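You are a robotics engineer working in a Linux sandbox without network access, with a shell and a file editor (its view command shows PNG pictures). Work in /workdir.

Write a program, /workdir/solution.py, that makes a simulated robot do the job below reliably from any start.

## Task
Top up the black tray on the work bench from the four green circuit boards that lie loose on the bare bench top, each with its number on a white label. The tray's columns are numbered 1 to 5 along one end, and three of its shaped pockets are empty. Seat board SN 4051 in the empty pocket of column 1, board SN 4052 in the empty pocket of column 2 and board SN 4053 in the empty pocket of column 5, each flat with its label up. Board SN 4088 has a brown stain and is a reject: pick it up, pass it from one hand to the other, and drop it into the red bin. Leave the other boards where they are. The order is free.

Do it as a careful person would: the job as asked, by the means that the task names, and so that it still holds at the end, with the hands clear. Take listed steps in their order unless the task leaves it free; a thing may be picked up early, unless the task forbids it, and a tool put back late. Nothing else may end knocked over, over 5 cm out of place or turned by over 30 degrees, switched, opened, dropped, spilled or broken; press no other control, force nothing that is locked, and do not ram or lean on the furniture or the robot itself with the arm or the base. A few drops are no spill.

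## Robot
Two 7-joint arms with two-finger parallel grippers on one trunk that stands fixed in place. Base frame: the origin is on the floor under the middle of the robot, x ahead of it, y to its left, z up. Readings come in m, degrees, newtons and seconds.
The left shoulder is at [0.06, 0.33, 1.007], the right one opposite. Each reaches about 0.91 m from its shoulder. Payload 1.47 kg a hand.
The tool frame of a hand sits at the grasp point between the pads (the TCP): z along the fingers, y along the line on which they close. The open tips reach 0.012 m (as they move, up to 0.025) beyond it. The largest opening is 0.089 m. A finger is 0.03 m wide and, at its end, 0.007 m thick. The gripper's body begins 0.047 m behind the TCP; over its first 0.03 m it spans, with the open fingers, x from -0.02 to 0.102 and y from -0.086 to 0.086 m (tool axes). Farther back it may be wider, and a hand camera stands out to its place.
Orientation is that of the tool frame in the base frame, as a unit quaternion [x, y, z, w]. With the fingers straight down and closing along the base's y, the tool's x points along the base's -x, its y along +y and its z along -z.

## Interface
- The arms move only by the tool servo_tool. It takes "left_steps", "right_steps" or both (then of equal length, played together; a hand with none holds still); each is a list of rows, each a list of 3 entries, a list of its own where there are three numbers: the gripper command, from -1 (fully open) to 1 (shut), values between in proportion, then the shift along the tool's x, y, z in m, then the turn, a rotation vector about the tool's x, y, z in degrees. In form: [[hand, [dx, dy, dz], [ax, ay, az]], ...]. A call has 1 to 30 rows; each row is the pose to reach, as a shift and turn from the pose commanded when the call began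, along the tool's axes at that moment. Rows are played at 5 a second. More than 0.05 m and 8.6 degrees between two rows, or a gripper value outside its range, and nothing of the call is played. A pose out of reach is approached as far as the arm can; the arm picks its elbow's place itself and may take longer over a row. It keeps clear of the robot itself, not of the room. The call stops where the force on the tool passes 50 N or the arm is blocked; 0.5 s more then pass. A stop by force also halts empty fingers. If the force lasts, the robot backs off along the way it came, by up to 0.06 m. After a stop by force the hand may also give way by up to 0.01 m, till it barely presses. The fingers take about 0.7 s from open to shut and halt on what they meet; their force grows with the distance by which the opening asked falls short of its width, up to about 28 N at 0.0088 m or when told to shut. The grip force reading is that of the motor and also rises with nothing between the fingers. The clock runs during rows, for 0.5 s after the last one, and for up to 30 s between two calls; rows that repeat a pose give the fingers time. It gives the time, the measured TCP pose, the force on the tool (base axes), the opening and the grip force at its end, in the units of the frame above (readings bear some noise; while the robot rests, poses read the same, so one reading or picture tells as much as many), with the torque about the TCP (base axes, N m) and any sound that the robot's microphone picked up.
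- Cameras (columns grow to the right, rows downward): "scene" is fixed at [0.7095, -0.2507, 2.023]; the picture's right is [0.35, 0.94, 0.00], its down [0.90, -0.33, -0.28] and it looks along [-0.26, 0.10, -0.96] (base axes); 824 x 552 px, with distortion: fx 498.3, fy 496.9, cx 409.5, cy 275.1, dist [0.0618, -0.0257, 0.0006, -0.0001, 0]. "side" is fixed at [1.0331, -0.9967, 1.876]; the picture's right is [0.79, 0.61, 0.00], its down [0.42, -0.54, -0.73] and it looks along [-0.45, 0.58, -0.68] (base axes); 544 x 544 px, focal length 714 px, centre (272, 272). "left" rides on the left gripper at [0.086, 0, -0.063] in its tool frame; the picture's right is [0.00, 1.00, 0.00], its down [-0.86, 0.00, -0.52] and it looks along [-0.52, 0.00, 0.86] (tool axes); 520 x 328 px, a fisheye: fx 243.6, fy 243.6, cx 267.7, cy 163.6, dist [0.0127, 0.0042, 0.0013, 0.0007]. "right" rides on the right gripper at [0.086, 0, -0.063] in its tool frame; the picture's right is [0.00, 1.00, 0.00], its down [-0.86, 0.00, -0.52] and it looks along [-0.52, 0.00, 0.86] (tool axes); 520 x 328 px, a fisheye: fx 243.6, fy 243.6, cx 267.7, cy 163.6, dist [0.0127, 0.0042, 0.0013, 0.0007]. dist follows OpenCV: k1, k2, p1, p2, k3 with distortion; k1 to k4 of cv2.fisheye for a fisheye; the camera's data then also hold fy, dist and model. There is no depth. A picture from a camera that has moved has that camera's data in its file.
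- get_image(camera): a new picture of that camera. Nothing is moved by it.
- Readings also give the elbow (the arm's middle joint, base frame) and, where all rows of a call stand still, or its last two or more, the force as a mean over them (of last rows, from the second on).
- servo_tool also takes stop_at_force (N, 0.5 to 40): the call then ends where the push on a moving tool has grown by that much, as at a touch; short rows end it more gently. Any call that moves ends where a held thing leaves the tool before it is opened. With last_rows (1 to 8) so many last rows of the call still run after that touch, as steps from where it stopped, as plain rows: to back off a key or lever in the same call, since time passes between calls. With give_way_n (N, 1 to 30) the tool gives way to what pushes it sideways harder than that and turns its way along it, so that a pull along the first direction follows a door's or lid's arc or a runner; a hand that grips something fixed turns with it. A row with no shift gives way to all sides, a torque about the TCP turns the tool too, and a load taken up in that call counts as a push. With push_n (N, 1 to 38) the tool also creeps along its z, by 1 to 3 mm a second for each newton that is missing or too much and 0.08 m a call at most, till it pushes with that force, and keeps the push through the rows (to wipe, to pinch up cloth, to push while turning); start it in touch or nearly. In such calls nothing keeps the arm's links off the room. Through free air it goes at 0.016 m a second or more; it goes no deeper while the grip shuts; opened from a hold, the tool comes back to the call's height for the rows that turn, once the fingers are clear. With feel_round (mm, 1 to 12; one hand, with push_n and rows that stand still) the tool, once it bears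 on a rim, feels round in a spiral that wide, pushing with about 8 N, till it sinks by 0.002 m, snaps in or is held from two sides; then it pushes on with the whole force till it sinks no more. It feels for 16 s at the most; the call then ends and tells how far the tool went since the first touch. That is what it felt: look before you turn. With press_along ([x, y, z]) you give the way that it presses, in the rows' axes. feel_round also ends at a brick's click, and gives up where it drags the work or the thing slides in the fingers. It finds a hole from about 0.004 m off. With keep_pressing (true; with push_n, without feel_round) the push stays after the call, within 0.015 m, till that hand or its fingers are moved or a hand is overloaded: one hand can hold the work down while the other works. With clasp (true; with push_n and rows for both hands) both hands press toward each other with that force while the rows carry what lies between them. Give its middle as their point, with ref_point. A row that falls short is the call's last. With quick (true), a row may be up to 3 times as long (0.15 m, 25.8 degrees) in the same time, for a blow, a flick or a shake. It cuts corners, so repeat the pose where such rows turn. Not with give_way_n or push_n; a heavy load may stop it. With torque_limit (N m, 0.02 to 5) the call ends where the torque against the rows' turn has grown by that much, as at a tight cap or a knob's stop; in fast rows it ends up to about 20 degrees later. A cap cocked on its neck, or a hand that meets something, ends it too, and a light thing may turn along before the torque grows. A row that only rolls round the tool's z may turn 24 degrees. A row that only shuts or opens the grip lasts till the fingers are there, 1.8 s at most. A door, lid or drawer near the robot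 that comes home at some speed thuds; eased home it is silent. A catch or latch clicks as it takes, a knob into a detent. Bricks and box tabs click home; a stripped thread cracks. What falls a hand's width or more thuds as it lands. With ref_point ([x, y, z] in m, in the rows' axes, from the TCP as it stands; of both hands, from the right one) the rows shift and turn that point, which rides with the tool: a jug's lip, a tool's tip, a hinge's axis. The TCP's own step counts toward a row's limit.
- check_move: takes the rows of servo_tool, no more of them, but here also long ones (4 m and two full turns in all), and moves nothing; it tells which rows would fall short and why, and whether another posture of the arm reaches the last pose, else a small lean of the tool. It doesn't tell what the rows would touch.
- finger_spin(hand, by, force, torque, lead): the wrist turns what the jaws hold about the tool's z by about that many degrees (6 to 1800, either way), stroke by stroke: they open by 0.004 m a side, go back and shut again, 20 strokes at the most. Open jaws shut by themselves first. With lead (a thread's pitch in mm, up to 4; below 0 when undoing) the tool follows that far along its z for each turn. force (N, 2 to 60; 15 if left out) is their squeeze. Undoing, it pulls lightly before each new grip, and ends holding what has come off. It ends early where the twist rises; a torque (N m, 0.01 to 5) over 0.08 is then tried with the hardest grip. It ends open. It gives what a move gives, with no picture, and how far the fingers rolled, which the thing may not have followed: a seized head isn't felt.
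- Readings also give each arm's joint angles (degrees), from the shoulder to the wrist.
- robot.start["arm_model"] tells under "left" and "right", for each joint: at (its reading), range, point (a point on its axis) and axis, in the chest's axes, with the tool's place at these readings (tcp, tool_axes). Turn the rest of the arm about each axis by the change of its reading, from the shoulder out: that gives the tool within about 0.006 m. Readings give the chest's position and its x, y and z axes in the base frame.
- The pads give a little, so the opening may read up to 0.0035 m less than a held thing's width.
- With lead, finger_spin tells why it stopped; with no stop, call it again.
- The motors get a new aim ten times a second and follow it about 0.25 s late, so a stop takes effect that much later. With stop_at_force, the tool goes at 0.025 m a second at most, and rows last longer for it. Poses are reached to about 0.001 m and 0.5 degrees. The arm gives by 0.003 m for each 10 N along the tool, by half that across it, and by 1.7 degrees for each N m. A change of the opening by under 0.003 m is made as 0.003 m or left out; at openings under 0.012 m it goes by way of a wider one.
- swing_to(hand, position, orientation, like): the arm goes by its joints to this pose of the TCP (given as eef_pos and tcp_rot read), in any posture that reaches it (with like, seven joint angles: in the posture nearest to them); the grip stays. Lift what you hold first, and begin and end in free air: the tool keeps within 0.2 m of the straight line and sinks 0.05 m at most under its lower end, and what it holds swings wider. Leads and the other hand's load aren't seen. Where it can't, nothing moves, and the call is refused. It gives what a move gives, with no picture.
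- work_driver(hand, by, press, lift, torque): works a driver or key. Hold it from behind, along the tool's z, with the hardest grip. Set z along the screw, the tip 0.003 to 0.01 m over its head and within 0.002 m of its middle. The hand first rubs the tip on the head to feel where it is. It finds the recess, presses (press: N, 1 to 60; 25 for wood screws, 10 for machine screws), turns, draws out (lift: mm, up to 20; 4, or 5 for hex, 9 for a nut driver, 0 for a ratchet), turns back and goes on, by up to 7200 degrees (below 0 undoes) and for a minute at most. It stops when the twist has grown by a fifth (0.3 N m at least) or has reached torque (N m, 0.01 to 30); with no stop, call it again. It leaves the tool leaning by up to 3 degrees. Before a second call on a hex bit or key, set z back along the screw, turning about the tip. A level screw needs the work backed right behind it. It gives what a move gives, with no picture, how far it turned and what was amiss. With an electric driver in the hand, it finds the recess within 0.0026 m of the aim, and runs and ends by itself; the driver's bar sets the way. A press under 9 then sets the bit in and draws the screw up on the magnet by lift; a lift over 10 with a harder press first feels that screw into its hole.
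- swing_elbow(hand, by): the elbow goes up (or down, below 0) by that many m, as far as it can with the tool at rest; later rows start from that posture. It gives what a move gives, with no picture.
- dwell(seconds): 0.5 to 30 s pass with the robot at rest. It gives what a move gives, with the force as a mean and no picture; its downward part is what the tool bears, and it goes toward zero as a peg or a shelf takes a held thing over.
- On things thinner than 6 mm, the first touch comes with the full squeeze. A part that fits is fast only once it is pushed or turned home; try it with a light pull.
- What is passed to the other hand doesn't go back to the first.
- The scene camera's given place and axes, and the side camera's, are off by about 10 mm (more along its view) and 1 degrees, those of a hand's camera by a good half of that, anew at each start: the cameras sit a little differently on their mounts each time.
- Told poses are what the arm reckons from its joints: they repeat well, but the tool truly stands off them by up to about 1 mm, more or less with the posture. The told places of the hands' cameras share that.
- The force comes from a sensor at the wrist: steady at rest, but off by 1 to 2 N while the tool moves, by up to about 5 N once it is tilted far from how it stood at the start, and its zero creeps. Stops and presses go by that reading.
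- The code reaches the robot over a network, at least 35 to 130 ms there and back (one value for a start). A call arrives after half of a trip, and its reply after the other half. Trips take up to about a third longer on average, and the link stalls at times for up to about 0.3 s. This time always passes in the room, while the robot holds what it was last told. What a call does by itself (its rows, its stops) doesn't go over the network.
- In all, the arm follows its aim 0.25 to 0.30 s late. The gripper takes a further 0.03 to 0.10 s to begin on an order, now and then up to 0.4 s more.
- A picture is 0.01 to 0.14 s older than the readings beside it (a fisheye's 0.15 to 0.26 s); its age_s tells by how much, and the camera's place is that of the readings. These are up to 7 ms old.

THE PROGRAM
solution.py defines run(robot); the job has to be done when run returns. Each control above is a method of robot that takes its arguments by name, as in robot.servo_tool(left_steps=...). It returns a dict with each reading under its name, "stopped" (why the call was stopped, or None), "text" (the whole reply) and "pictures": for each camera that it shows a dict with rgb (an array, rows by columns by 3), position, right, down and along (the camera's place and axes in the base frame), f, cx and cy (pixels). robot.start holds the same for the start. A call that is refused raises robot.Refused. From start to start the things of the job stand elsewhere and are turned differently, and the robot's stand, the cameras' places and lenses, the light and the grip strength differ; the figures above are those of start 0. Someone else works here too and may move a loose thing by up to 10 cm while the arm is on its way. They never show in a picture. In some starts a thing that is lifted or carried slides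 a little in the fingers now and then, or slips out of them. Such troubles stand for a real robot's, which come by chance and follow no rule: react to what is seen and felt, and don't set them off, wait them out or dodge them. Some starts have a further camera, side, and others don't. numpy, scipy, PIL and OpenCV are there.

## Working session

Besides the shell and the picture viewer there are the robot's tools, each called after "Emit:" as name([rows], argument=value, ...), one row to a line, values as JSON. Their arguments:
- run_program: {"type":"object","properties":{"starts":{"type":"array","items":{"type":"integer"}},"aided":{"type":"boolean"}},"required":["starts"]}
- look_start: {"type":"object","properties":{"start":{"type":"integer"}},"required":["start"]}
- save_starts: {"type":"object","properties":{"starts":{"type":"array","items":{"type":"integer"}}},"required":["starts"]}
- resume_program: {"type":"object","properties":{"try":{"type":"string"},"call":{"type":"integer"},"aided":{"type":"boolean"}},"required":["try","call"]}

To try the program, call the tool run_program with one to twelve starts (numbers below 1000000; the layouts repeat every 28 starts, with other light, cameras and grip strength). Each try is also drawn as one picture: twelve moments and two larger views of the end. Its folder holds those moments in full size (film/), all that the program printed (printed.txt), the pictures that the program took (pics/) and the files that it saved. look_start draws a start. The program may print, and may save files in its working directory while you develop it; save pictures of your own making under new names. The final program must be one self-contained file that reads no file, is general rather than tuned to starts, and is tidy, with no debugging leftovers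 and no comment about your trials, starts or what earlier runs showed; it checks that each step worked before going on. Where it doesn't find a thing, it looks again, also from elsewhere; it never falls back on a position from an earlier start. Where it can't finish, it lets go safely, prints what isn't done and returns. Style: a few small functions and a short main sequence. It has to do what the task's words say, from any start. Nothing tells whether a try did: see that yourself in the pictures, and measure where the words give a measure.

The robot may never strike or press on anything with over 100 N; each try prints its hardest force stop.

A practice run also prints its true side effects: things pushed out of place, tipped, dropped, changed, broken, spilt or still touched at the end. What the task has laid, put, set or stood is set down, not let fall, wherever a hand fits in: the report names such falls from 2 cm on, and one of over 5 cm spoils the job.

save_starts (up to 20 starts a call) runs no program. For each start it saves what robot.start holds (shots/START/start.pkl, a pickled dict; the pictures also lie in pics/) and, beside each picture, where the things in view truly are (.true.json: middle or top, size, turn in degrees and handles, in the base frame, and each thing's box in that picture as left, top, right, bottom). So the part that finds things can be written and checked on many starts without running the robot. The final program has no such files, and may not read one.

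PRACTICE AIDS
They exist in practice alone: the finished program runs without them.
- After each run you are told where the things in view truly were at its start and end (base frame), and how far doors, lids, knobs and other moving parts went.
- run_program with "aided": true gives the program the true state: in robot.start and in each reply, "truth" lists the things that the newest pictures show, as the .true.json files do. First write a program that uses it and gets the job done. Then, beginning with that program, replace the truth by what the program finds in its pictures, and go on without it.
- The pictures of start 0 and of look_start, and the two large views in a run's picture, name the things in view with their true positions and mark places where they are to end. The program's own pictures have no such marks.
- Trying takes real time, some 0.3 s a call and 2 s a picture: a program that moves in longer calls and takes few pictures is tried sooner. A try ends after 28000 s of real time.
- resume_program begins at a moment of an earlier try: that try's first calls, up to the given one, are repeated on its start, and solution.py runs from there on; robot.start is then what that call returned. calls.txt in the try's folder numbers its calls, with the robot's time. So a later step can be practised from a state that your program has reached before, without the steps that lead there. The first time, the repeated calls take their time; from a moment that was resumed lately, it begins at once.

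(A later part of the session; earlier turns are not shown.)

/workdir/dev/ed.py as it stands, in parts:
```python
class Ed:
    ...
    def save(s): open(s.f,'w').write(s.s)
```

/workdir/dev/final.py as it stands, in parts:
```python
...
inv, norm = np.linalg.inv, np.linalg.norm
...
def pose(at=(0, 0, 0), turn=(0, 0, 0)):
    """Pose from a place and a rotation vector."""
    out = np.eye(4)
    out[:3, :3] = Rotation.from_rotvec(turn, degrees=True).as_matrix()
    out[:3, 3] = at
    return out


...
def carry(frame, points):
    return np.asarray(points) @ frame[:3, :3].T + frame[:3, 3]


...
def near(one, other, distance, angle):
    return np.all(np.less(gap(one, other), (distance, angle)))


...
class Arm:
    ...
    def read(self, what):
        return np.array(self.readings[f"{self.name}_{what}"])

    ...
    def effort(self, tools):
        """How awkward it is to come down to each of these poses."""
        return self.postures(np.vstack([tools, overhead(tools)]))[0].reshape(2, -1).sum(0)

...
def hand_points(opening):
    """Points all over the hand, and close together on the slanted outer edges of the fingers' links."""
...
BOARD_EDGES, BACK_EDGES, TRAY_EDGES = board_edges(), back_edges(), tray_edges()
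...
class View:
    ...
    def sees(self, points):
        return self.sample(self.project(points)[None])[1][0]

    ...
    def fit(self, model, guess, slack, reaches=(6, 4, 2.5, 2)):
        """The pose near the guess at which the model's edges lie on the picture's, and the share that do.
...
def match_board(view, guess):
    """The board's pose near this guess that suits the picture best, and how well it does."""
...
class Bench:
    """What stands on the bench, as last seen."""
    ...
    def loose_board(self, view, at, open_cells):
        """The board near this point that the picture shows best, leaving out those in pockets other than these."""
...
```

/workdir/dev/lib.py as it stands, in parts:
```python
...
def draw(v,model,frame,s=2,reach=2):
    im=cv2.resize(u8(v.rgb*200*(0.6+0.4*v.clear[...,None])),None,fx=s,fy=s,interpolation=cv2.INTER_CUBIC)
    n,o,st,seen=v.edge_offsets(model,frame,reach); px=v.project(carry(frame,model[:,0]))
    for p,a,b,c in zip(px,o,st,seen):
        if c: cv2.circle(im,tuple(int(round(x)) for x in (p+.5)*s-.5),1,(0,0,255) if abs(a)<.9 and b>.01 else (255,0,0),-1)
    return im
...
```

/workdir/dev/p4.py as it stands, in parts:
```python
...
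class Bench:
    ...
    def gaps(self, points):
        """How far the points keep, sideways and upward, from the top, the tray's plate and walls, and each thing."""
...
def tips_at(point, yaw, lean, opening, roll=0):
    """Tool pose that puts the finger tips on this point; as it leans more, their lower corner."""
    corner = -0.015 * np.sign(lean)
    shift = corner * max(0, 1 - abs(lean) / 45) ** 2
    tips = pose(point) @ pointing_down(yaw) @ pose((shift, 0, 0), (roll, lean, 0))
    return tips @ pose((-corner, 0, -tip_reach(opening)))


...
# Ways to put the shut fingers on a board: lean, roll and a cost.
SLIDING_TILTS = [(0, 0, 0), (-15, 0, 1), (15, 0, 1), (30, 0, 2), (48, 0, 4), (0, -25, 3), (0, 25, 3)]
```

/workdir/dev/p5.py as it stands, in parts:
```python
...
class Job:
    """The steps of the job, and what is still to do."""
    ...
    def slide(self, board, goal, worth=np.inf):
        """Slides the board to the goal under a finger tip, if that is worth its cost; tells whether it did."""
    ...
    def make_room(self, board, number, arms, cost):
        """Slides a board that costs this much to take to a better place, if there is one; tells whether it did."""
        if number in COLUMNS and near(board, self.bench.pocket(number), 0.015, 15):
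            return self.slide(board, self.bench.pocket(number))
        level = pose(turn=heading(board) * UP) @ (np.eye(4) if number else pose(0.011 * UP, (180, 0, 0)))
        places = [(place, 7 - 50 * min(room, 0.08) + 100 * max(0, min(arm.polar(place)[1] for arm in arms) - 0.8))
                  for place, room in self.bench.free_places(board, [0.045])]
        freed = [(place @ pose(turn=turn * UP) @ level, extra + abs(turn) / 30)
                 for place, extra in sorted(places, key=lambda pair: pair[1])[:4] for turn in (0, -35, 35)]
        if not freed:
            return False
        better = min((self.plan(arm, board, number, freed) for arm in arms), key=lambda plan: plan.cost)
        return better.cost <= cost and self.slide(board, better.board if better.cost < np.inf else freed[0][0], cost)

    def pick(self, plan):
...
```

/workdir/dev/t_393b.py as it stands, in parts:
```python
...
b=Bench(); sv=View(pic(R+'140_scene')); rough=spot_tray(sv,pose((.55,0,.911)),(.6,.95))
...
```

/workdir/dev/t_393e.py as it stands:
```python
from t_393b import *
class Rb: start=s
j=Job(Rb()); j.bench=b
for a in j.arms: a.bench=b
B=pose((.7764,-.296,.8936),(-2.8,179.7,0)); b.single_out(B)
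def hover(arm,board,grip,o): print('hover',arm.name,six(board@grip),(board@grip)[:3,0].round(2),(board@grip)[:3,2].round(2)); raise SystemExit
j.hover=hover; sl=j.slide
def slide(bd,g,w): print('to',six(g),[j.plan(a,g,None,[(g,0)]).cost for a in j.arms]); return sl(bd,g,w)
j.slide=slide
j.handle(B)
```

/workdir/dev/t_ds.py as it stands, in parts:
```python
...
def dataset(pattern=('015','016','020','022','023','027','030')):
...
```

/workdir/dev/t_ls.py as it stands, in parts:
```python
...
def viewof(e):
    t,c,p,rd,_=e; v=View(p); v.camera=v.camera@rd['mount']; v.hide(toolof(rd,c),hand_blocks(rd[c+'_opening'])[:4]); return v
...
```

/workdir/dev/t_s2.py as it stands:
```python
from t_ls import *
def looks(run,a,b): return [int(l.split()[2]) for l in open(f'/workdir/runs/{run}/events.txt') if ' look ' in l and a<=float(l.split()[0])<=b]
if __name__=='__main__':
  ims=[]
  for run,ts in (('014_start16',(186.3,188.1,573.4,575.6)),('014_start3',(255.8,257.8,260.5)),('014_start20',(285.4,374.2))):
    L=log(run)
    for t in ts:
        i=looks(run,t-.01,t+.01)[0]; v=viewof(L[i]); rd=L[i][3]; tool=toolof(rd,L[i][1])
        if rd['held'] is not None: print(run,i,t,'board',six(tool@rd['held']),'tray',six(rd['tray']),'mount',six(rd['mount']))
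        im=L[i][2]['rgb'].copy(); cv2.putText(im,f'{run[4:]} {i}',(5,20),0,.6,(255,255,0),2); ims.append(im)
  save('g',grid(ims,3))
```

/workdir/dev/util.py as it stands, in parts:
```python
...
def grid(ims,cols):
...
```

Emit:
resume_program(try="036_start393", call=375)

```text
start 393: the program ran to its end; ended at 1528 s after 406 calls; force stops 0; side effects: cart board c3 tipped; picture: runs/038_start393/film.png
truly, at the start (base frame, m): circuit board middle [0.404, 0.585, 0.887], turned -14.0 degrees; rework bin middle [0.443, -0.363, 0.91], turned 91.0 degrees; circuit board middle [0.585, 0.224, 0.887], turned -157.0 degrees; station tray pocket B1 top [0.631, 0.087, 0.911], turned -90.0 degrees; circuit board middle [0.615, 0.356, 0.887], turned -34.0 degrees; station tray pocket B2 top [0.631, 0.013, 0.911], turned -90.0 degrees; circuit board middle [0.74, -0.466, 0.887], turned -95.0 degrees; station tray pocket A5 top [0.519, -0.207, 0.911], turned -90.0 degrees; circuit board middle [0.519, -0.133, 0.918], turned -90.0 degrees; circuit board middle [0.519, 0.087, 0.918], turned -90.0 degrees; circuit board middle [0.519, -0.06, 0.918], turned -91.0 degrees; circuit board middle [0.519, 0.014, 0.918], turned -91.0 degrees; circuit board middle [0.631, -0.133, 0.918], turned -90.0 degrees; circuit board middle [0.631, -0.207, 0.918], turned -89.0 degrees; circuit board middle [0.631, -0.061, 0.918], turned -90.0 degrees; tester power switch middle [0.697, 0.26, 0.966], turned to 0.0 degrees (shut 0.0, open 90.0)
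truly, at the end (base frame, m): circuit board middle [0.438, -0.352, 0.891], turned 26.0 degrees; rework bin middle [0.443, -0.363, 0.91], turned 91.0 degrees; circuit board middle [0.631, 0.087, 0.918], turned -90.0 degrees; station tray pocket B1 top [0.631, 0.087, 0.911], turned -90.0 degrees; circuit board middle [0.631, 0.013, 0.918], turned -89.0 degrees; station tray pocket B2 top [0.631, 0.013, 0.911], turned -90.0 degrees; circuit board middle [0.832, -0.294, 0.885], turned 91.0 degrees; station tray pocket A5 top [0.519, -0.207, 0.911], turned -90.0 degrees
truly, parts that move: tester power switch turns from 0 (shut) to 90 (open) degrees: 0 at the start, 0 to 0 on the way, 0 at the end; white near button slides from 0 (shut) to 4 (open) mm: -0 at the start, -0 to -0 on the way, -0 at the end; black far button slides from 0 (shut) to 4 (open) mm: -0 at the start, -0 to -0 on the way, -0 at the end; drive switch turns from 0 (shut) to 90 (open) degrees: 0 at the start, 0 to 0 on the way, 0 at the end; clamp switch turns from 0 (shut) to 90 (open) degrees: 0 at the start, 0 to 0 on the way, 0 at the end; red stop button slides from 0 (shut) to 7 (open) mm: 0 at the start, 0 to 0 on the way, 0 at the end; green start button slides from 0 (shut) to 4 (open) mm: -0 at the start, -0 to -0 on the way, -0 at the end
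Setback: the board cannot be taken where it lies
Setback: the board cannot be taken where it lies
Setback: the board cannot be taken where it lies
Setback: the board cannot be taken where it lies
Setback: the board cannot be taken where it lies
Setback: the board cannot be taken where it lies
Setback: the board cannot be taken where it lies
Setback: the board cannot be taken where it lies
Setback: the board cannot be taken where it lies
Setback: the board cannot be taken where it lies
Setback: the board cannot be taken where it lies
Setback: the board cannot be taken where it lies
Setback: the board cannot be taken where it lies
Setback: the board cannot be taken where it lies
Setback: the board cannot be taken where it lies
Setback: the board cannot be taken where it lies
Setback: the board cannot be taken where it lies
Setback: the board cannot be taken where it lies
Setback: the board cannot be taken where it lies
Setback: the board cannot be taken where it lies
Setback: the board cannot be taken where it lies
TIME {'4053'}
```

```bash
cd /workdir
grep -v ' look \|posture' runs/038_start393/events.txt | cut -c1-150 | sed -n 6,14p; cd dev; sed -i 's/B=pose((.7764,-.296,.8936),(-2.8,179.7,0))/B=pose((.832,-.294,.8936),(-1.8,179.7,0))/' t_393e.py; cat >> t_393e.py <<'E'
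E
cat > t_393f.py <<'E'
from t_393b import *
class Rb: start=s
j=Job(Rb()); j.bench=b; a=j.arms[1]
for X in (.832,.86):
  at=np.array([X+.006,-.298,.8936]); print(X)
  for yaw in (-90,90):
    print(' ',yaw,[(roll,(b.gaps(carry(t:=tips_at(at,yaw,0,0,roll),hand_points(0))[None]).max(1).min(-1)[[0,2],0]*1000).round().tolist(),a.effort(t[None]).round(1).item()) for roll in np.sign(yaw)*np.array([-25,-35,-45,25,35,45])])
E
python t_393f.py
```

```text
 801.3 loose [ 737. -360.  912.] [ 781.8 -280.6  914.5    5.5 -153.1  -92.4]
 801.3 TOPPLE [ 781.8 -280.6  914.5    5.5 -153.1  -92.4]
 805.8 opening right 0.0 [0.  0.3 0.6]
 833.0 loose [ 783. -311.  912.] [ 833.5 -294.2  893.5   -1.2  179.9    0.1]
 833.0 SLIDE [ 833.5 -294.2  893.5   -1.2  179.9    0.1] [ 833.5 -339.2  893.3   55.3 -171.3   -0. ]
 833.0 slid False
 833.0 TROUBLE the board cannot be taken where it lies ['handle', 'step', 'attempt', '<module>']
 853.1 survey tray [688.3 -60.2 913.   -0.3  -0.6 179.8] bin [ 445.3 -357.2  882.     0.     0.    88. ] boards [[438, -350, -66], [867, -321, -102]]
 861.3 loose [ 867. -322.  912.] [ 833.9 -294.2  893.2    1.3 -179.9   -0.1]
0.832
  -90 [(np.int64(25), [7.0, 6.0], 0.3), (np.int64(35), [6.0, 6.0], 0.0), (np.int64(45), [5.0, -3.0], 0.1), (np.int64(-25), [7.0, 6.0], inf), (np.int64(-35), [6.0, 6.0], inf), (np.int64(-45), [5.0, -2.0], inf)]
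  90 [(np.int64(-25), [7.0, 6.0], 0.3), (np.int64(-35), [6.0, 6.0], 0.0), (np.int64(-45), [5.0, -3.0], 0.1), (np.int64(25), [7.0, 6.0], inf), (np.int64(35), [6.0, 6.0], inf), (np.int64(45), [5.0, -2.0], inf)]
0.86
  -90 [(np.int64(25), [7.0, 6.0], inf), (np.int64(35), [6.0, 6.0], 0.0), (np.int64(45), [5.0, -3.0], 0.1), (np.int64(-25), [7.0, 6.0], inf), (np.int64(-35), [6.0, 6.0], inf), (np.int64(-45), [5.0, -2.0], inf)]
  90 [(np.int64(-25), [7.0, 6.0], inf), (np.int64(-35), [6.0, 6.0], 0.0), (np.int64(-45), [5.0, -3.0], 0.1), (np.int64(25), [7.0, 6.0], inf), (np.int64(35), [6.0, 6.0], inf), (np.int64(45), [5.0, 1.0], inf)]
```

```bash
cd /workdir/dev && python - <<'E'
def rep(f,old,new):
    s=open(f).read(); assert s.count(old)==1,(f,old,s.count(old)); open(f,'w').write(s.replace(old,new))
rep('p4.py','(0, -25, 3), (0, 25, 3)]','(0, -35, 3), (0, 35, 3)]')
rep('p5.py','''        return better.cost <= cost and self.slide(board, better.board if better.cost < np.inf else freed[0][0], cost)
''','''        if better.cost < cost and self.slide(board, better.board, cost):
            return True
        return cost == np.inf and any(self.slide(board, place) for place, _ in freed[::3])
''')
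rep('t_393e.py','def slide(bd,g,w)','def slide(bd,g,w=np.inf)')
E
python t_393e.py; cd .. && sh dev/mk.sh
```

```text
to [ 863.8 -325.8  893.6   55.8 -171.1   -0. ] [inf, np.float64(1.1212463001527837)]
to [ 832.  -339.   893.6    1.8 -180.    -0. ] [inf, inf]
hover right [ 813.9 -297.1  913.4 -128.2   74.   -23.3] [ 0.5  -0.87  0.  ] [ 0.5   0.29 -0.82]
1305 final.py
```

Emit:
resume_program(try="036_start393", call=375)

```text
start 393: the program ran to its end; ended at 1233 s after 276 calls; force stops 0; side effects: none; picture: runs/039_start393/film.png
truly, at the start (base frame, m): circuit board middle [0.404, 0.585, 0.887], turned -14.0 degrees; rework bin middle [0.443, -0.363, 0.91], turned 91.0 degrees; circuit board middle [0.585, 0.224, 0.887], turned -157.0 degrees; station tray pocket B1 top [0.631, 0.087, 0.911], turned -90.0 degrees; circuit board middle [0.615, 0.356, 0.887], turned -34.0 degrees; station tray pocket B2 top [0.631, 0.013, 0.911], turned -90.0 degrees; circuit board middle [0.74, -0.466, 0.887], turned -95.0 degrees; station tray pocket A5 top [0.519, -0.207, 0.911], turned -90.0 degrees; circuit board middle [0.519, -0.133, 0.918], turned -90.0 degrees; circuit board middle [0.519, 0.087, 0.918], turned -90.0 degrees; circuit board middle [0.519, -0.06, 0.918], turned -91.0 degrees; circuit board middle [0.519, 0.014, 0.918], turned -91.0 degrees; circuit board middle [0.631, -0.133, 0.918], turned -90.0 degrees; circuit board middle [0.631, -0.207, 0.918], turned -89.0 degrees; circuit board middle [0.631, -0.061, 0.918], turned -90.0 degrees; tester power switch middle [0.697, 0.26, 0.966], turned to 0.0 degrees (shut 0.0, open 90.0)
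truly, at the end (base frame, m): circuit board middle [0.438, -0.352, 0.891], turned 26.0 degrees; rework bin middle [0.443, -0.363, 0.91], turned 91.0 degrees; circuit board middle [0.631, 0.087, 0.918], turned -90.0 degrees; station tray pocket B1 top [0.631, 0.087, 0.911], turned -90.0 degrees; circuit board middle [0.631, 0.014, 0.918], turned -89.0 degrees; station tray pocket B2 top [0.631, 0.013, 0.911], turned -90.0 degrees; circuit board middle [0.52, -0.207, 0.918], turned -91.0 degrees; station tray pocket A5 top [0.519, -0.207, 0.911], turned -90.0 degrees
truly, parts that move: tester power switch turns from 0 (shut) to 90 (open) degrees: 0 at the start, 0 to 0 on the way, 0 at the end; white near button slides from 0 (shut) to 4 (open) mm: -0 at the start, -0 to -0 on the way, -0 at the end; black far button slides from 0 (shut) to 4 (open) mm: -0 at the start, -0 to -0 on the way, -0 at the end; drive switch turns from 0 (shut) to 90 (open) degrees: 0 at the start, 0 to 0 on the way, 0 at the end; clamp switch turns from 0 (shut) to 90 (open) degrees: 0 at the start, 0 to 0 on the way, 0 at the end; red stop button slides from 0 (shut) to 7 (open) mm: 0 at the start, 0 to 0 on the way, 0 at the end; green start button slides from 0 (shut) to 4 (open) mm: -0 at the start, -0 to -0 on the way, -0 at the end
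Setback: the board is not where it was expected
Setback: the board is not where it was expected
Setback: the right hand missed the board
Setback: the right hand did not get there
Setback: the board is not where it was expected
Setback: the board is not where it was expected
done 4053 1224
```

```bash
cd /workdir; grep -v ' look \|posture\|opening\|align\|hold ch\|survey\|None\|loose . 43' runs/039_start393/events.txt | cut -c1-135 | sed -n 2,40p; cd dev; cat > t_cmp.py <<'E'
import os; os.environ['OMP_NUM_THREADS']=os.environ['OPENBLAS_NUM_THREADS']='1'
from t_ds import *
cv2.setNumThreads(1)
ns={}; exec(open('old9/final.py').read(),ns); ob=ns['Bench']()
half=int(sys.argv[1]); b=Bench(); n=0
for k,(run,i,e,at,B) in enumerate(dataset()):
    if k%2!=half or (B is not None and B[2,2]>.97 and k%8>1): continue
    v=viewof(e); ob.tray=b.tray=e[3]['tray']; n+=1
    N=b.loose_board(v,at,[])
    if (N is None)==(B is None) and (N is None or near(N,B,.004,4)): continue
    O=ob.loose_board(v,at,[])
    if (N is None)==(O is None) and (N is None or near(N,O,.004,4)): continue
    print(run,i,'old',O if O is None else (six(O),round(float(match_board(v,O)[1]),2)),'new',N if N is None else (six(N),round(float(match_board(v,N)[1]),2)),flush=True)
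print(n,'compared')
E
(timeout 560 python t_cmp.py 0 > c0.txt 2>&1 &) ; timeout 560 python t_cmp.py 1 > c1.txt 2>&1; sleep 15; cat c0.txt c1.txt | sed 's/array//g' | cut -c1-170 | head -20
```

```text
 798.7 TOPPLE [ 780.7 -280.6  914.6    5.3 -153.1  -92.6]
 829.8 loose [ 782. -311.  912.] [ 832.1 -292.9  893.4   -2.   179.8    0.1]
 829.8 SLIDE [ 832.1 -292.9  893.4   -2.   179.8    0.1] [ 863.9 -324.7  892.8   56.  -171.1   -0. ]
 829.8 slid False
 829.8 SLIDE [ 832.1 -292.9  893.4   -2.   179.8    0.1] [ 832.1 -337.9  892.8    2.  -180.    -0. ]
 849.1 STOP right ['slide', 'make_room', 'handle'] stopped in row 11 (right hand): the force on the tool changed by as mu [0.1 0.1 1.6]
 853.0 slid True
 861.9 loose [ 832. -338.  912.] [ 832.6 -336.8  893.3    2.  -180.    -0. ]
 861.9 SLIDE [ 832.6 -336.8  893.3    2.  -180.    -0. ] [ 832.6 -381.8  892.8    2.  -180.    -0. ]
 873.1 TROUBLE the board is not where it was expected ['fit_board', 'hover', 'slide', 'make_room']
 905.3 loose [ 832. -338.  912.] [ 832.4 -336.7  893.5   -2.   179.7   -0. ]
 905.3 SLIDE [ 832.4 -336.7  893.5   -2.   179.7   -0. ] [ 800.6 -368.5  893.     2.  -180.    -0. ]
 917.5 TROUBLE the board is not where it was expected ['fit_board', 'hover', 'slide', 'make_room']
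 953.5 loose [ 815. -333.  912.] [ 832.1 -336.5  893.7   -2.2  179.6   -0.1]
 953.5 SLIDE [ 832.1 -336.5  893.7   -2.2  179.6   -0.1] [ 832.1 -381.5  893.     2.2 -180.    -0. ]
 971.5 STOP right ['slide', 'make_room', 'handle'] stopped in row 11 (right hand): the force on the tool changed by as mu [0.3 0.5 1.8]
 975.5 slid True
 984.3 loose [ 832. -382.  912.] [ 831.8 -381.5  895.6   -3.3  179.2   14.4]
 984.3 PICK right [ 831.8 -381.5  895.6   -3.3  179.2   14.4] -180/-55 3.1 goal [-145.4  361.5   14.5  -17.9  -68.4  -26.4]
 999.5 TROUBLE the right hand missed the board ['take', 'pick', 'handle', 'step']
1003.5 TROUBLE the right hand did not get there ['confirm', 'travel', 'park', 'let_go']
1035.2 loose [ 831. -382.  911.] [ 838.6 -364.7  893.1   14.3  179.3    0. ]
1035.2 SLIDE [ 838.6 -364.7  893.1   14.3  179.3    0. ] [ 838.6 -409.7  892.3   14.4  179.4    0. ]
1046.6 TROUBLE the board is not where it was expected ['fit_board', 'hover', 'slide', 'make_room']
1084.6 loose [ 850. -388.  912.] [ 838.4 -364.3  893.3  -14.2 -179.4   -0.4]
1084.6 SLIDE [ 838.4 -364.3  893.3  -14.2 -179.4   -0.4] [ 806.6 -396.2  892.9   14.2  179.4    0. ]
1097.6 TROUBLE the board is not where it was expected ['fit_board', 'hover', 'slide', 'make_room']
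1128.5 loose [ 824. -357.  912.] [ 839.4 -366.   893.4   14.3  179.3   -0.4]
1128.5 PICK right [ 839.4 -366.   893.4   14.3  179.3   -0.4] -180/-55 5.2 goal [-82.6 376.4  15.2 -17.8 -68.3 -26.3]
1143.5 STOP right ['pick', 'handle', 'step'] stopped in row 8 (right hand): the force on the tool changed by as muc [ 0.4 -0.3 -0.2] [ 
1159.3 STOP right ['turn_over', 'handle', 'step'] stopped in row 13 (right hand): the force on the tool changed by as mu [0.7 0.3 0.6] 
1172.8 loose [ 769. -437.  912.] [ 741.7 -420.1  882.6    1.8    2.2  149.9]
1186.0 read [0.96 0.53 0.   2.15]
1186.0 IDENT 4053 [ 740.1 -421.3  881.    -0.3    0.7  149.6]
1186.0 PICK right [ 740.1 -421.3  881.    -0.3    0.7  149.6] 180/20 2.9 goal [168. 147.   8.  -0.   0.  -0.]
1224.1 read [0.36 0.07 0.   1.65]
1224.1 SEATED 4053 [-0.8 -0.1 -0.5 -0.4 -1.2 -0.9]
1224.1 DONE 4053
023_start323 51 old None new (([ 487. , -350.1,  906.3,  106. , -104.5,   35.1]), 0.85)
027_start325 30 old (([ 628.7, -371.1,  892.2,   -6.8,  179.7,   -0. ]), 0.79) new (([ 628.1, -371.6,  896.3,    7.9, -178.4,  -13.6]), 0.81)
030_start354 68 old None new (([503.1, -55.2, 883.2, -92.1, 124.9,  37.3]), 0.53)
125 compared
020_start207 30 old None new (([ 664.3, -199.6,  880.7,   94.2, -119.1,   39.7]), 0.53)
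023_start323 40 old None new (([ 605.9, -339. ,  899.4,   95.7, -118.7,   37.9]), 0.21)
023_start323 66 old None new (([ 483.2, -368.2,  927.1,  103. , -115.8,   34.8]), 0.69)
027_start329 24 old None new (([ 712.8, -144.9,  904.3,   99.4, -108.6,   41.7]), 0.53)
128 compared
```

```bash
cd /workdir/dev; cat > t_393g.py <<'E'
from t_s2 import *
ns={}; exec(open('old9/final.py').read(),ns)
run='039_start393'; L=log(run); ims=[]
for t,B in ((873.1,pose((.8326,-.3368,.8933),(2,-180,0))),(917.5,pose((.8324,-.3367,.8935),(-2,179.7,0))),(1046.6,pose((.8386,-.3647,.8931),(14.3,179.3,0))),(1097.6,pose((.8384,-.3643,.8933),(-14.2,-179.4,0)))):
    i=looks(run,t-.05,t+.05)[0]; v=viewof(L[i]); f,s=match_board(v,B)
    print(t,round(s,2),round(ns['match_board'](v,B)[1],2),six(inv(B)@f),round(v.fit(BACK_EDGES,f,[5,5,.5,.5,.5,5],(2,))[1],2),v.sees(carry(f,BACK_EDGES[:,0])).mean().round(2))
    ims.append(draw(v,BACK_EDGES,f,1))
L=log('023_start323')
for i in (51,66): ims.append(L[i][2]['rgb'])
save('g',grid(ims,3))
E
python t_393g.py
```

```text
873.1 0.24 0.24 [ 0.6 -0.1  0.2  0.   0.   0.2] 0.95 0.67
917.5 0.09 0.1 [ 0.9 -0.4  0.4 -0.1 -0.  -0.1] 0.95 0.67
1046.6 0.17 0.17 [ 0.9 -0.2  0.2 -0.  -0.   0.2] 0.96 0.63
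1097.6 0.16 0.16 [ 0.6 -0.3  0.6 -0.  -0.1  0.1] 0.93 0.7
```

View /workdir/dev/v/g.png

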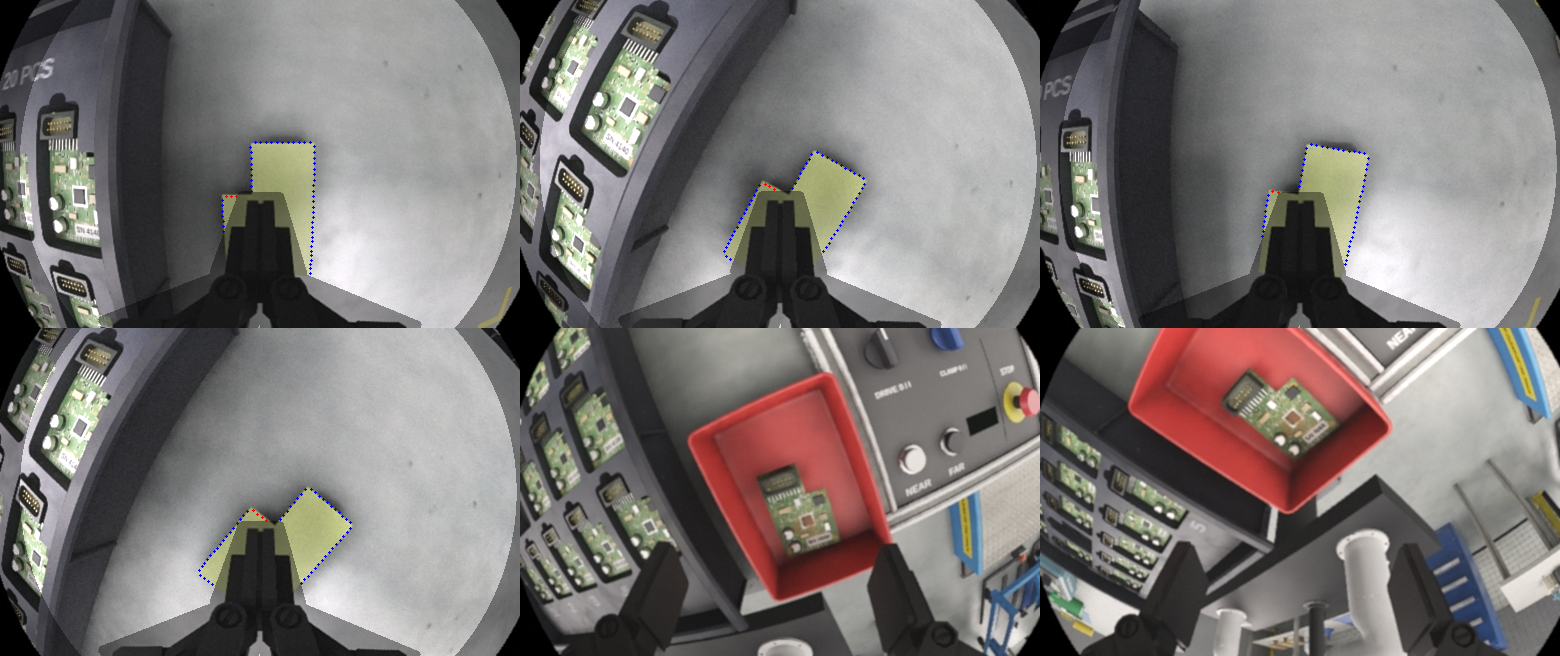

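```bash
cd /workdir; ls dev; wc -l dev/p?.py; cat dev/p3.py
```

```text
base.py
c0.npy
c0.txt
c1.txt
cal1.py
cal2.py
cal3.py
cal4.py
ds.pkl
e1.py
ed.py
ev.sh
expl.py
final.py
he.py
kin.py
labels.pkl
lib.py
means.pkl
mk.sh
old7
old8
old9
p0.py
p1.py
p2.py
p3.py
p4.py
p5.py
t_35.py
t_376.py
t_376b.py
t_376c.py
t_393.py
t_393b.py
t_393c.py
t_393d.py
t_393e.py
t_393f.py
t_393g.py
t_a.py
t_arc.py
t_b.py
t_bin.py
t_bin2.py
t_c.py
t_cl.py
t_cl2.py
t_cmp.py
t_cmp2.py
t_d.py
t_ds.py
t_e.py
t_el.py
t_eq.py
t_f.py
t_far.py
t_fing.py
t_fing2.py
t_fit.py
t_fl.py
t_free.py
t_g.py
t_hand.py
t_hold.py
t_ik.py
t_l.py
t_l2.py
t_l3.py
t_list.py
t_list2.py
t_ls.py
t_ls2.py
t_mem.py
t_mv.py
t_p.py
t_park.py
t_plan.py
t_s.py
t_s2.py
t_s3.py
t_same.py
t_spot.py
t_t.py
t_top.py
t_top2.py
t_tr.py
t_tr2.py
t_v.py
t_why.py
t_why2.py
t_x.py
tr.pkl
tr.sh
util.py
v
v1
w.py
x1.py
x2.py
x3.py
x4.py
   68 dev/p0.py
  222 dev/p1.py
  242 dev/p2.py
  168 dev/p3.py
  188 dev/p4.py
  417 dev/p5.py
 1305 total


def blur(picture, width):
    return cv2.GaussianBlur(picture, (0, 0), width)


@functools.cache
def board_templates(cell, step, label_side):
    """A board at each turn: its greenness, its brightness, and what it covers."""
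    middle, half = 150, round(0.057 / cell)
    top = np.zeros((2 * middle + 1, 2 * middle + 1, 3), np.float32)
    parts = [(corners, (0, light, 1)) for corners, _, light in PARTS.values() if label_side]
    for corners, colour in [(OUTLINE, (1, 0.65, 1)), *parts]:
        cv2.fillPoly(top, [np.round(2 * np.array(corners) + middle).astype(np.int32)], colour)
    top = blur(top, 1600 * cell)
    turned = []
    for turn in range(0, 360, step):
        warp = cv2.getRotationMatrix2D((middle, middle), -turn, 0.0005 / cell)
        warp[:, 2] += half - middle
        turned.append(cv2.warpAffine(top, warp, (2 * half + 1, 2 * half + 1)))
    green, light, cover = np.moveaxis(turned, -1, 0)
    return green, light / np.maximum(cover, 0.01), cover


def likeness(picture, corners, templates, weights):
    """Weighted correlation of each template with the picture's patches that have these top left corners."""
    windows = np.lib.stride_tricks.sliding_window_view(picture, templates[0].shape)
    templates, weights = (np.reshape(stack, (len(stack), -1)) for stack in (templates, weights))
    weights = weights / weights.sum(1, keepdims=True)
    templates = templates - (templates * weights).sum(1, keepdims=True)
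    scores, contrast = [], (np.square(templates) * weights).sum(1)
    for part in batches(corners, 1000):
        patches = windows[tuple(part.T)].reshape(-1, weights.shape[1])
        spread = np.square(patches) @ weights.T - np.square(patches @ weights.T)
        scores.append(patches @ (templates * weights).T / np.sqrt((spread + 2e-4) * contrast))
    return np.vstack(scores)


def spot_boards(view, plane, half, least=0.55):
    """Rough poses of the boards that lie on this plane round its origin, the clearest first.

    A board is known by its green pattern; its brightness, which glare and shade upset, has only a limited say."""
    cell, step = 0.003, 6
    green, light, cover = board_templates(cell, step, view.faces(plane))
    rim = len(cover[0]) // 2
    colours, seen = view.flat(plane @ pose(PCB * UP), np.ceil(np.divide(half, cell) + rim) * cell, cell / 2)
    colours = blur(colours * seen[..., None], 1)[::2, ::2]
    brightness = np.float32(colours @ LIGHT)
    greenness = np.float32(colours @ GREEN / (blur(brightness, 3) + 0.1))
    likely = blur(greenness, 5) - blur(greenness, 16) > 0.012
    likely &= cv2.dilate(blur(greenness, 3), np.ones((25, 25))) < 0.6
    corners = np.argwhere(likely[rim:-rim, rim:-rim])
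    scores = likeness(greenness, corners, green, [cv2.dilate(one, np.ones((5, 5))) for one in cover])
    if view.faces(plane):
        scores = likeness(brightness, corners, light, cover ** 4).clip(scores - 0.2, scores)
    places = cell * (corners + rim - np.array(likely.shape) // 2) @ [(0, 1, 0), (1, 0, 0)]
    boards = []
    while len(places) and scores.max() > least:
        place, turn = np.unravel_index(scores.argmax(), scores.shape)
        boards.append(plane @ pose(places[place], turn * step * UP))
        scores[norm(places - places[place], axis=1) < 0.035] = 0
    return boards


def spot_tray(view, plane, half):
    """Rough pose of the tray, from the grid of its boards, whose size also corrects the camera's distance."""
    boards = spot_boards(view, plane, half)
    places = np.array([board[:3, 3] for board in boards])
    cells = np.array([cell[:3, 3] for cell in CELLS.values()])
    votes = []
    for board, cell in itertools.product(boards, CELLS.values()):
        expected = carry(board @ inv(cell), cells)
        apart = norm(expected[:, None] - places, axis=2)
        filled = apart.min(1) < 0.025
        votes.append((filled.sum() - 0.7 * (view.sees(expected) & ~filled).sum(), filled, apart.argmin(1)))
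    if not votes or max(vote[0] for vote in votes) < 4:
        raise Trouble("the tray is not in view")
    _, filled, nearest = max(votes, key=lambda vote: vote[0])
    warp, _ = cv2.estimateAffinePartial2D(cells[filled, :2].copy(), places[nearest[filled], :2].copy(),
                                          ransacReprojThreshold=0.012)
    middle = np.append(warp[:, 2], plane[2, 3])
    view.camera[:3, 3] = middle + (view.camera[:3, 3] - middle) / norm(warp[:, 0])
    return pose(middle, heading(warp) * UP)


def spot_bin(view, centre, half):
    """Pose of the red bin's foot, x along its length."""
    cell, turns = 0.003, np.arange(0, 180, 4)
    colours, seen = view.flat(pose(centre + BIN[2] * UP), half, cell)
    colours = blur(colours, 1)
    red = np.uint8(seen & (colours[..., 0] - colours[..., 1:].max(2) > 0.25 * colours[..., 0] + 0.03))
    red = np.float32(np.where(cv2.morphologyEx(red, cv2.MORPH_CLOSE, np.ones((25, 25))), 1, -1 * seen))
    around = grid_points((0.105, 0.105), cell)
    shapes = [np.float32(box_gap(around, pose(turn=turn * UP), BIN)[0] < 0) for turn in turns]
    scores = np.array([cv2.filter2D(red, -1, shape, borderType=cv2.BORDER_CONSTANT) for shape in shapes])
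    if scores.max() * cell ** 2 < 0.3 * BIN[0] * BIN[1]:
        raise Trouble("the red bin is not in view")
    turn, row, column = np.unravel_index(scores.argmax(), scores.shape)
    return pose(centre + cell * np.array([column - red.shape[1] // 2, row - red.shape[0] // 2, 0]), turns[turn] * UP)


def fit_tray(view, rough):
    """The pose of the tray near this one, from the pocket rims whose inner wall the camera sees."""
    toward = carry(inv(rough), view.camera[:3, 3]) - TRAY_EDGES[:, 0]
    rims = TRAY_EDGES[(toward * TRAY_EDGES[:, 2]).sum(1) < 0.15 * toward[:, 2]]
    for reach, enough in ((0, 0.8), (4, 0.7)):
        shifts = grid_points((reach, reach), 1).reshape(-1, 3) * (0.009, 0.012, 0)
        fits = [view.fit(rims, rough @ pose(shift), [8, 8, 15, 1, 1, 2], (10, 6, 4, 2.5, 2)) for shift in shifts]
        tray, share = max(fits, key=lambda fit: fit[1] - 40 * gap(rough, fit[0])[0] ** 2)
        if share > enough:
            return view.fit(rims, tray, [8, 8, 8, 1, 1, 2], (3, 2))[0]
    raise Trouble("the tray is not where it was expected")


def green_area(view, frame, half, least=0.15):
    """How many square centimetres of this rectangle are at least this green."""
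    colours, seen = view.flat(frame, half, 0.002)
    return 0.04 * (seen & (blur(colours, 1) @ GREEN > least * blur(colours, 1) @ LIGHT + 0.03)).sum()


def match_board(view, guess):
    """The board's pose near this guess that suits the picture best, and how well it does."""
    model = BOARD_EDGES if view.faces(guess) else BACK_EDGES
    give = 0.1 if guess[2, 2] < -0.98 else 1
    board, _ = view.fit(model, guess, [5, 5, 6 * give, 6 * give, 6 * give, 5], (14, 10, 6, 4, 2.5, 2))
    board, share = view.fit(model, board, [5, 5, 5 * give, 4 * give, 4 * give, 5], (3, 2))
    if view.faces(guess):
        return board, share
    patch = board @ pose((0.016, 0, 0)), (0.024, 0.024)
    return board, share * green_area(view, *patch, 0.07) / max(8, 0.04 * view.flat(*patch, 0.002)[1].sum()) - 0.15


def fit_board(view, guesses, least=0.5):
    """The pose of the board that the picture shows near one of these poses."""
    board, share = max((match_board(view, guess) for guess in guesses), key=lambda fit: fit[1])
    if share < least:
        raise Trouble("the board is not where it was expected")
    return board


def read_label(view, board):
    """For each number, how badly it fits the board's label and stain; a far view counts for little."""
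    label, seen = view.flat(board @ pose((0.036, 0.0144, PCB), 90 * UP), (0.0052, 0.0031), 0.0001)
    chip, chip_seen = view.flat(board @ pose((0.0123, 0.0031, 0.0026)), (0.004, 0.004), 0.001)
    stained = (chip[..., 0] - chip[..., 2]).mean() > 0.25 * chip.mean()
    weight = np.clip((0.19 - gap(view.camera, board @ pose((0.036, 0.0144, 0)))[0]) / 0.05, 0.2, 1)
    dark, misfits = np.float32(-label @ LIGHT), []
    for number in NUMBERS:
        ink = np.zeros(seen.shape, np.float32)
        strokes = [np.reshape(STROKES[digit], (-1, 2)) + (x, 31) for digit, x in zip(number[1:], (19, 52, 85))]
        cv2.polylines(ink, strokes, False, 1, 4)
        match = max(cv2.matchTemplate(dark, blur(ink, width)[5:-5, 12:-4], cv2.TM_CCOEFF_NORMED).max()
                    for width in (2.5, 3.5, 4.5, 6))
        misfits.append(seen.all() * weight * np.log(1 - match ** 2) + chip_seen.all() * (stained != (number == REJECT)))
    return np.array(misfits)


def empty_pockets(view, tray):
    """For each board that is to be seated, the cell of its column that shows no board."""
    pockets = {}
    for number, column in COLUMNS.items():
        places = [tray @ CELLS[row, column] @ pose((0.016, 0, 0)) for row in range(4)]
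        empty = [row for row, place in enumerate(places)
                 if view.sees(place[None, :3, 3]) and green_area(view, place, (0.024, 0.024)) < 1.2]
        if len(empty) != 1:
            raise Trouble(f"column {column} does not show one empty pocket")
        pockets[number] = empty[0], column
    return pockets
```

```bash
cd /workdir/dev; for i in 0 1 2 3 4 5; do diff old9/p$i.py p$i.py; done; cat t_393c.py; cat t_393g.py; cat t_cmp.py
```

```text
122a123,126
>     model = BOARD_EDGES if view.faces(guess) else BACK_EDGES
>     give = 0.1 if guess[2, 2] < -0.98 else 1
>     board, _ = view.fit(model, guess, [5, 5, 6 * give, 6 * give, 6 * give, 5], (14, 10, 6, 4, 2.5, 2))
>     board, share = view.fit(model, board, [5, 5, 5 * give, 4 * give, 4 * give, 5], (3, 2))
124,126c128
<         board, _ = view.fit(BOARD_EDGES, guess, [5, 5, 6, 6, 6, 5], (14, 10, 6, 4, 2.5, 2))
<         return view.fit(BOARD_EDGES, board, [5, 5, 5, 4, 4, 5], (3, 2))
<     board, share = view.fit(BACK_EDGES, guess, [5, 5, 0.5, 0.5, 0.5, 5], (14, 10, 6, 4, 2.5, 2))
---
>         return board, share
112c112
<         """Planes near this point on which a board may lie: flat, upside down, or leaning on the tray's wall."""
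---
>         """Planes near this point on which a board may lie, either side up: flat, or leaning on the tray's wall."""
117c117
<         return levels + [level @ pose(0.011 * UP, (180, 0, 0)) for level in levels[:2]] + slopes
---
>         return levels + slopes + [plane @ pose(0.011 * UP, (180, 0, 0)) for plane in levels[:2] + slopes[::2]]
156c156
< def tips_at(point, yaw, lean, opening):
---
> def tips_at(point, yaw, lean, opening, roll=0):
160c160
<     tips = pose(point) @ pointing_down(yaw) @ pose((shift, 0, 0), (0, lean, 0))
---
>     tips = pose(point) @ pointing_down(yaw) @ pose((shift, 0, 0), (roll, lean, 0))
185a186,188
> 
> # Ways to put the shut fingers on a board: lean, roll and a cost.
> SLIDING_TILTS = [(0, 0, 0), (-15, 0, 1), (15, 0, 1), (30, 0, 2), (48, 0, 4), (0, -35, 3), (0, 35, 3)]
185c185,186
<         tools = np.array([tips_at(at, yaw, lean, 0) for yaw in range(0, 360, 30) for lean in (0, -15, 15, 30, 48)])
---
>         tools, tilted = map(np.array, zip(*[(tips_at(at, self.ahead + yaw, lean, 0, roll), cost)
>                                             for yaw in range(0, 360, 30) for lean, roll, cost in SLIDING_TILTS]))
187c188
<         costs = [self.strain(arm, [tools, shift @ tools], 0).max(0) + [0, 1, 1, 2, 4] * 12 for arm in self.arms]
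---
>         costs = [self.strain(arm, [tools, shift @ tools], 0).max(0) + tilted for arm in self.arms]
190c191
<         side, choice = self.easiest(costs, "slide the board")
---
>         side, choice = self.easiest(costs + self.bench.blindness([board], inv(board) @ tools), "slide the board")
199a201,216
>     def topple(self, board):
>         """Pushes a steeply leaning board along its support by the lower corner, so that it slides flat."""
>         outward = heading(np.sign(board[2, 2]) * board[:, 2:])
>         foot = pose((*board[:2, 3], carry(board, BOARD_CORNERS[::2])[:, 2].min() + 0.003), outward * UP)
>         strokes = [[foot @ tips_at(at, yaw, 0, 0, roll) for at in ((0.016, 0.068 * end, 0), (0.02, -0.015 * end, 0))]
>                    for end in (-1, 1) for yaw in (0, 180) for roll in range(-40, 41, 10)]
>         side, choice = self.easiest([self.strain(arm, strokes, 0).max(1) for arm in self.arms], "lay the board flat")
>         arm, (start, goal) = self.arms[side], strokes[choice]
>         self.tried_poses.append(start)
>         self.park(self.other(arm))
>         arm.set_opening(0)
>         arm.reach(start)
>         arm.move(goal, touch=5)
>         arm.move(pose(0.05 * UP) @ arm.tool)
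>         self.places.insert(0, carry(foot, (0.03, 0, 0)))
> 
212c229,231
<         return better.cost <= cost and self.slide(board, better.board if better.cost < np.inf else freed[0][0], cost)
---
>         if better.cost < cost and self.slide(board, better.board, cost):
>             return True
>         return cost == np.inf and any(self.slide(board, place) for place, _ in freed[::3])
339a359,360
>         if plan.cost == np.inf and abs(board[2, 2]) < 0.75:
>             return self.topple(board)
from t_393b import *
import time
for n,at in AT.items():
    t=time.process_time(); B=b.loose_board(view(n),at,[(0,5)]); print(n,None if B is None else rel(B),round(time.process_time()-t,1))
class Rb: start=s
j=Job(Rb()); j.bench=b
for a in j.arms: a.bench=b
B=b.loose_board(view('440_right'),AT['440_right'],[(0,5)]); b.single_out(B)
print([j.plan(a,B,None,[(B,0)]).cost for a in j.arms])
e=j.easiest
def ee(c,w): print(np.round(np.reshape(c,(2,2,-1)).min(2),1)); return e(c,w)
j.easiest=ee; j.park=lambda a:None
for a in j.arms: a.set_opening=lambda w:None; a.reach=lambda g:print('reach',six(g),carry(inv(b.foot),g[:3,3])); a.move=lambda g,**k:print('move',six(g))
j.topple(B)
from t_s2 import *
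ns={}; exec(open('old9/final.py').read(),ns)
run='039_start393'; L=log(run); ims=[]
for t,B in ((873.1,pose((.8326,-.3368,.8933),(2,-180,0))),(917.5,pose((.8324,-.3367,.8935),(-2,179.7,0))),(1046.6,pose((.8386,-.3647,.8931),(14.3,179.3,0))),(1097.6,pose((.8384,-.3643,.8933),(-14.2,-179.4,0)))):
    i=looks(run,t-.05,t+.05)[0]; v=viewof(L[i]); f,s=match_board(v,B)
    print(t,round(s,2),round(ns['match_board'](v,B)[1],2),six(inv(B)@f),round(v.fit(BACK_EDGES,f,[5,5,.5,.5,.5,5],(2,))[1],2),v.sees(carry(f,BACK_EDGES[:,0])).mean().round(2))
    ims.append(draw(v,BACK_EDGES,f,1))
L=log('023_start323')
for i in (51,66): ims.append(L[i][2]['rgb'])
save('g',grid(ims,3))
import os; os.environ['OMP_NUM_THREADS']=os.environ['OPENBLAS_NUM_THREADS']='1'
from t_ds import *
cv2.setNumThreads(1)
ns={}; exec(open('old9/final.py').read(),ns); ob=ns['Bench']()
half=int(sys.argv[1]); b=Bench(); n=0
for k,(run,i,e,at,B) in enumerate(dataset()):
    if k%2!=half or (B is not None and B[2,2]>.97 and k%8>1): continue
    v=viewof(e); ob.tray=b.tray=e[3]['tray']; n+=1
    N=b.loose_board(v,at,[])
    if (N is None)==(B is None) and (N is None or near(N,B,.004,4)): continue
    O=ob.loose_board(v,at,[])
    if (N is None)==(O is None) and (N is None or near(N,O,.004,4)): continue
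    print(run,i,'old',O if O is None else (six(O),round(float(match_board(v,O)[1]),2)),'new',N if N is None else (six(N),round(float(match_board(v,N)[1]),2)),flush=True)
print(n,'compared')
```

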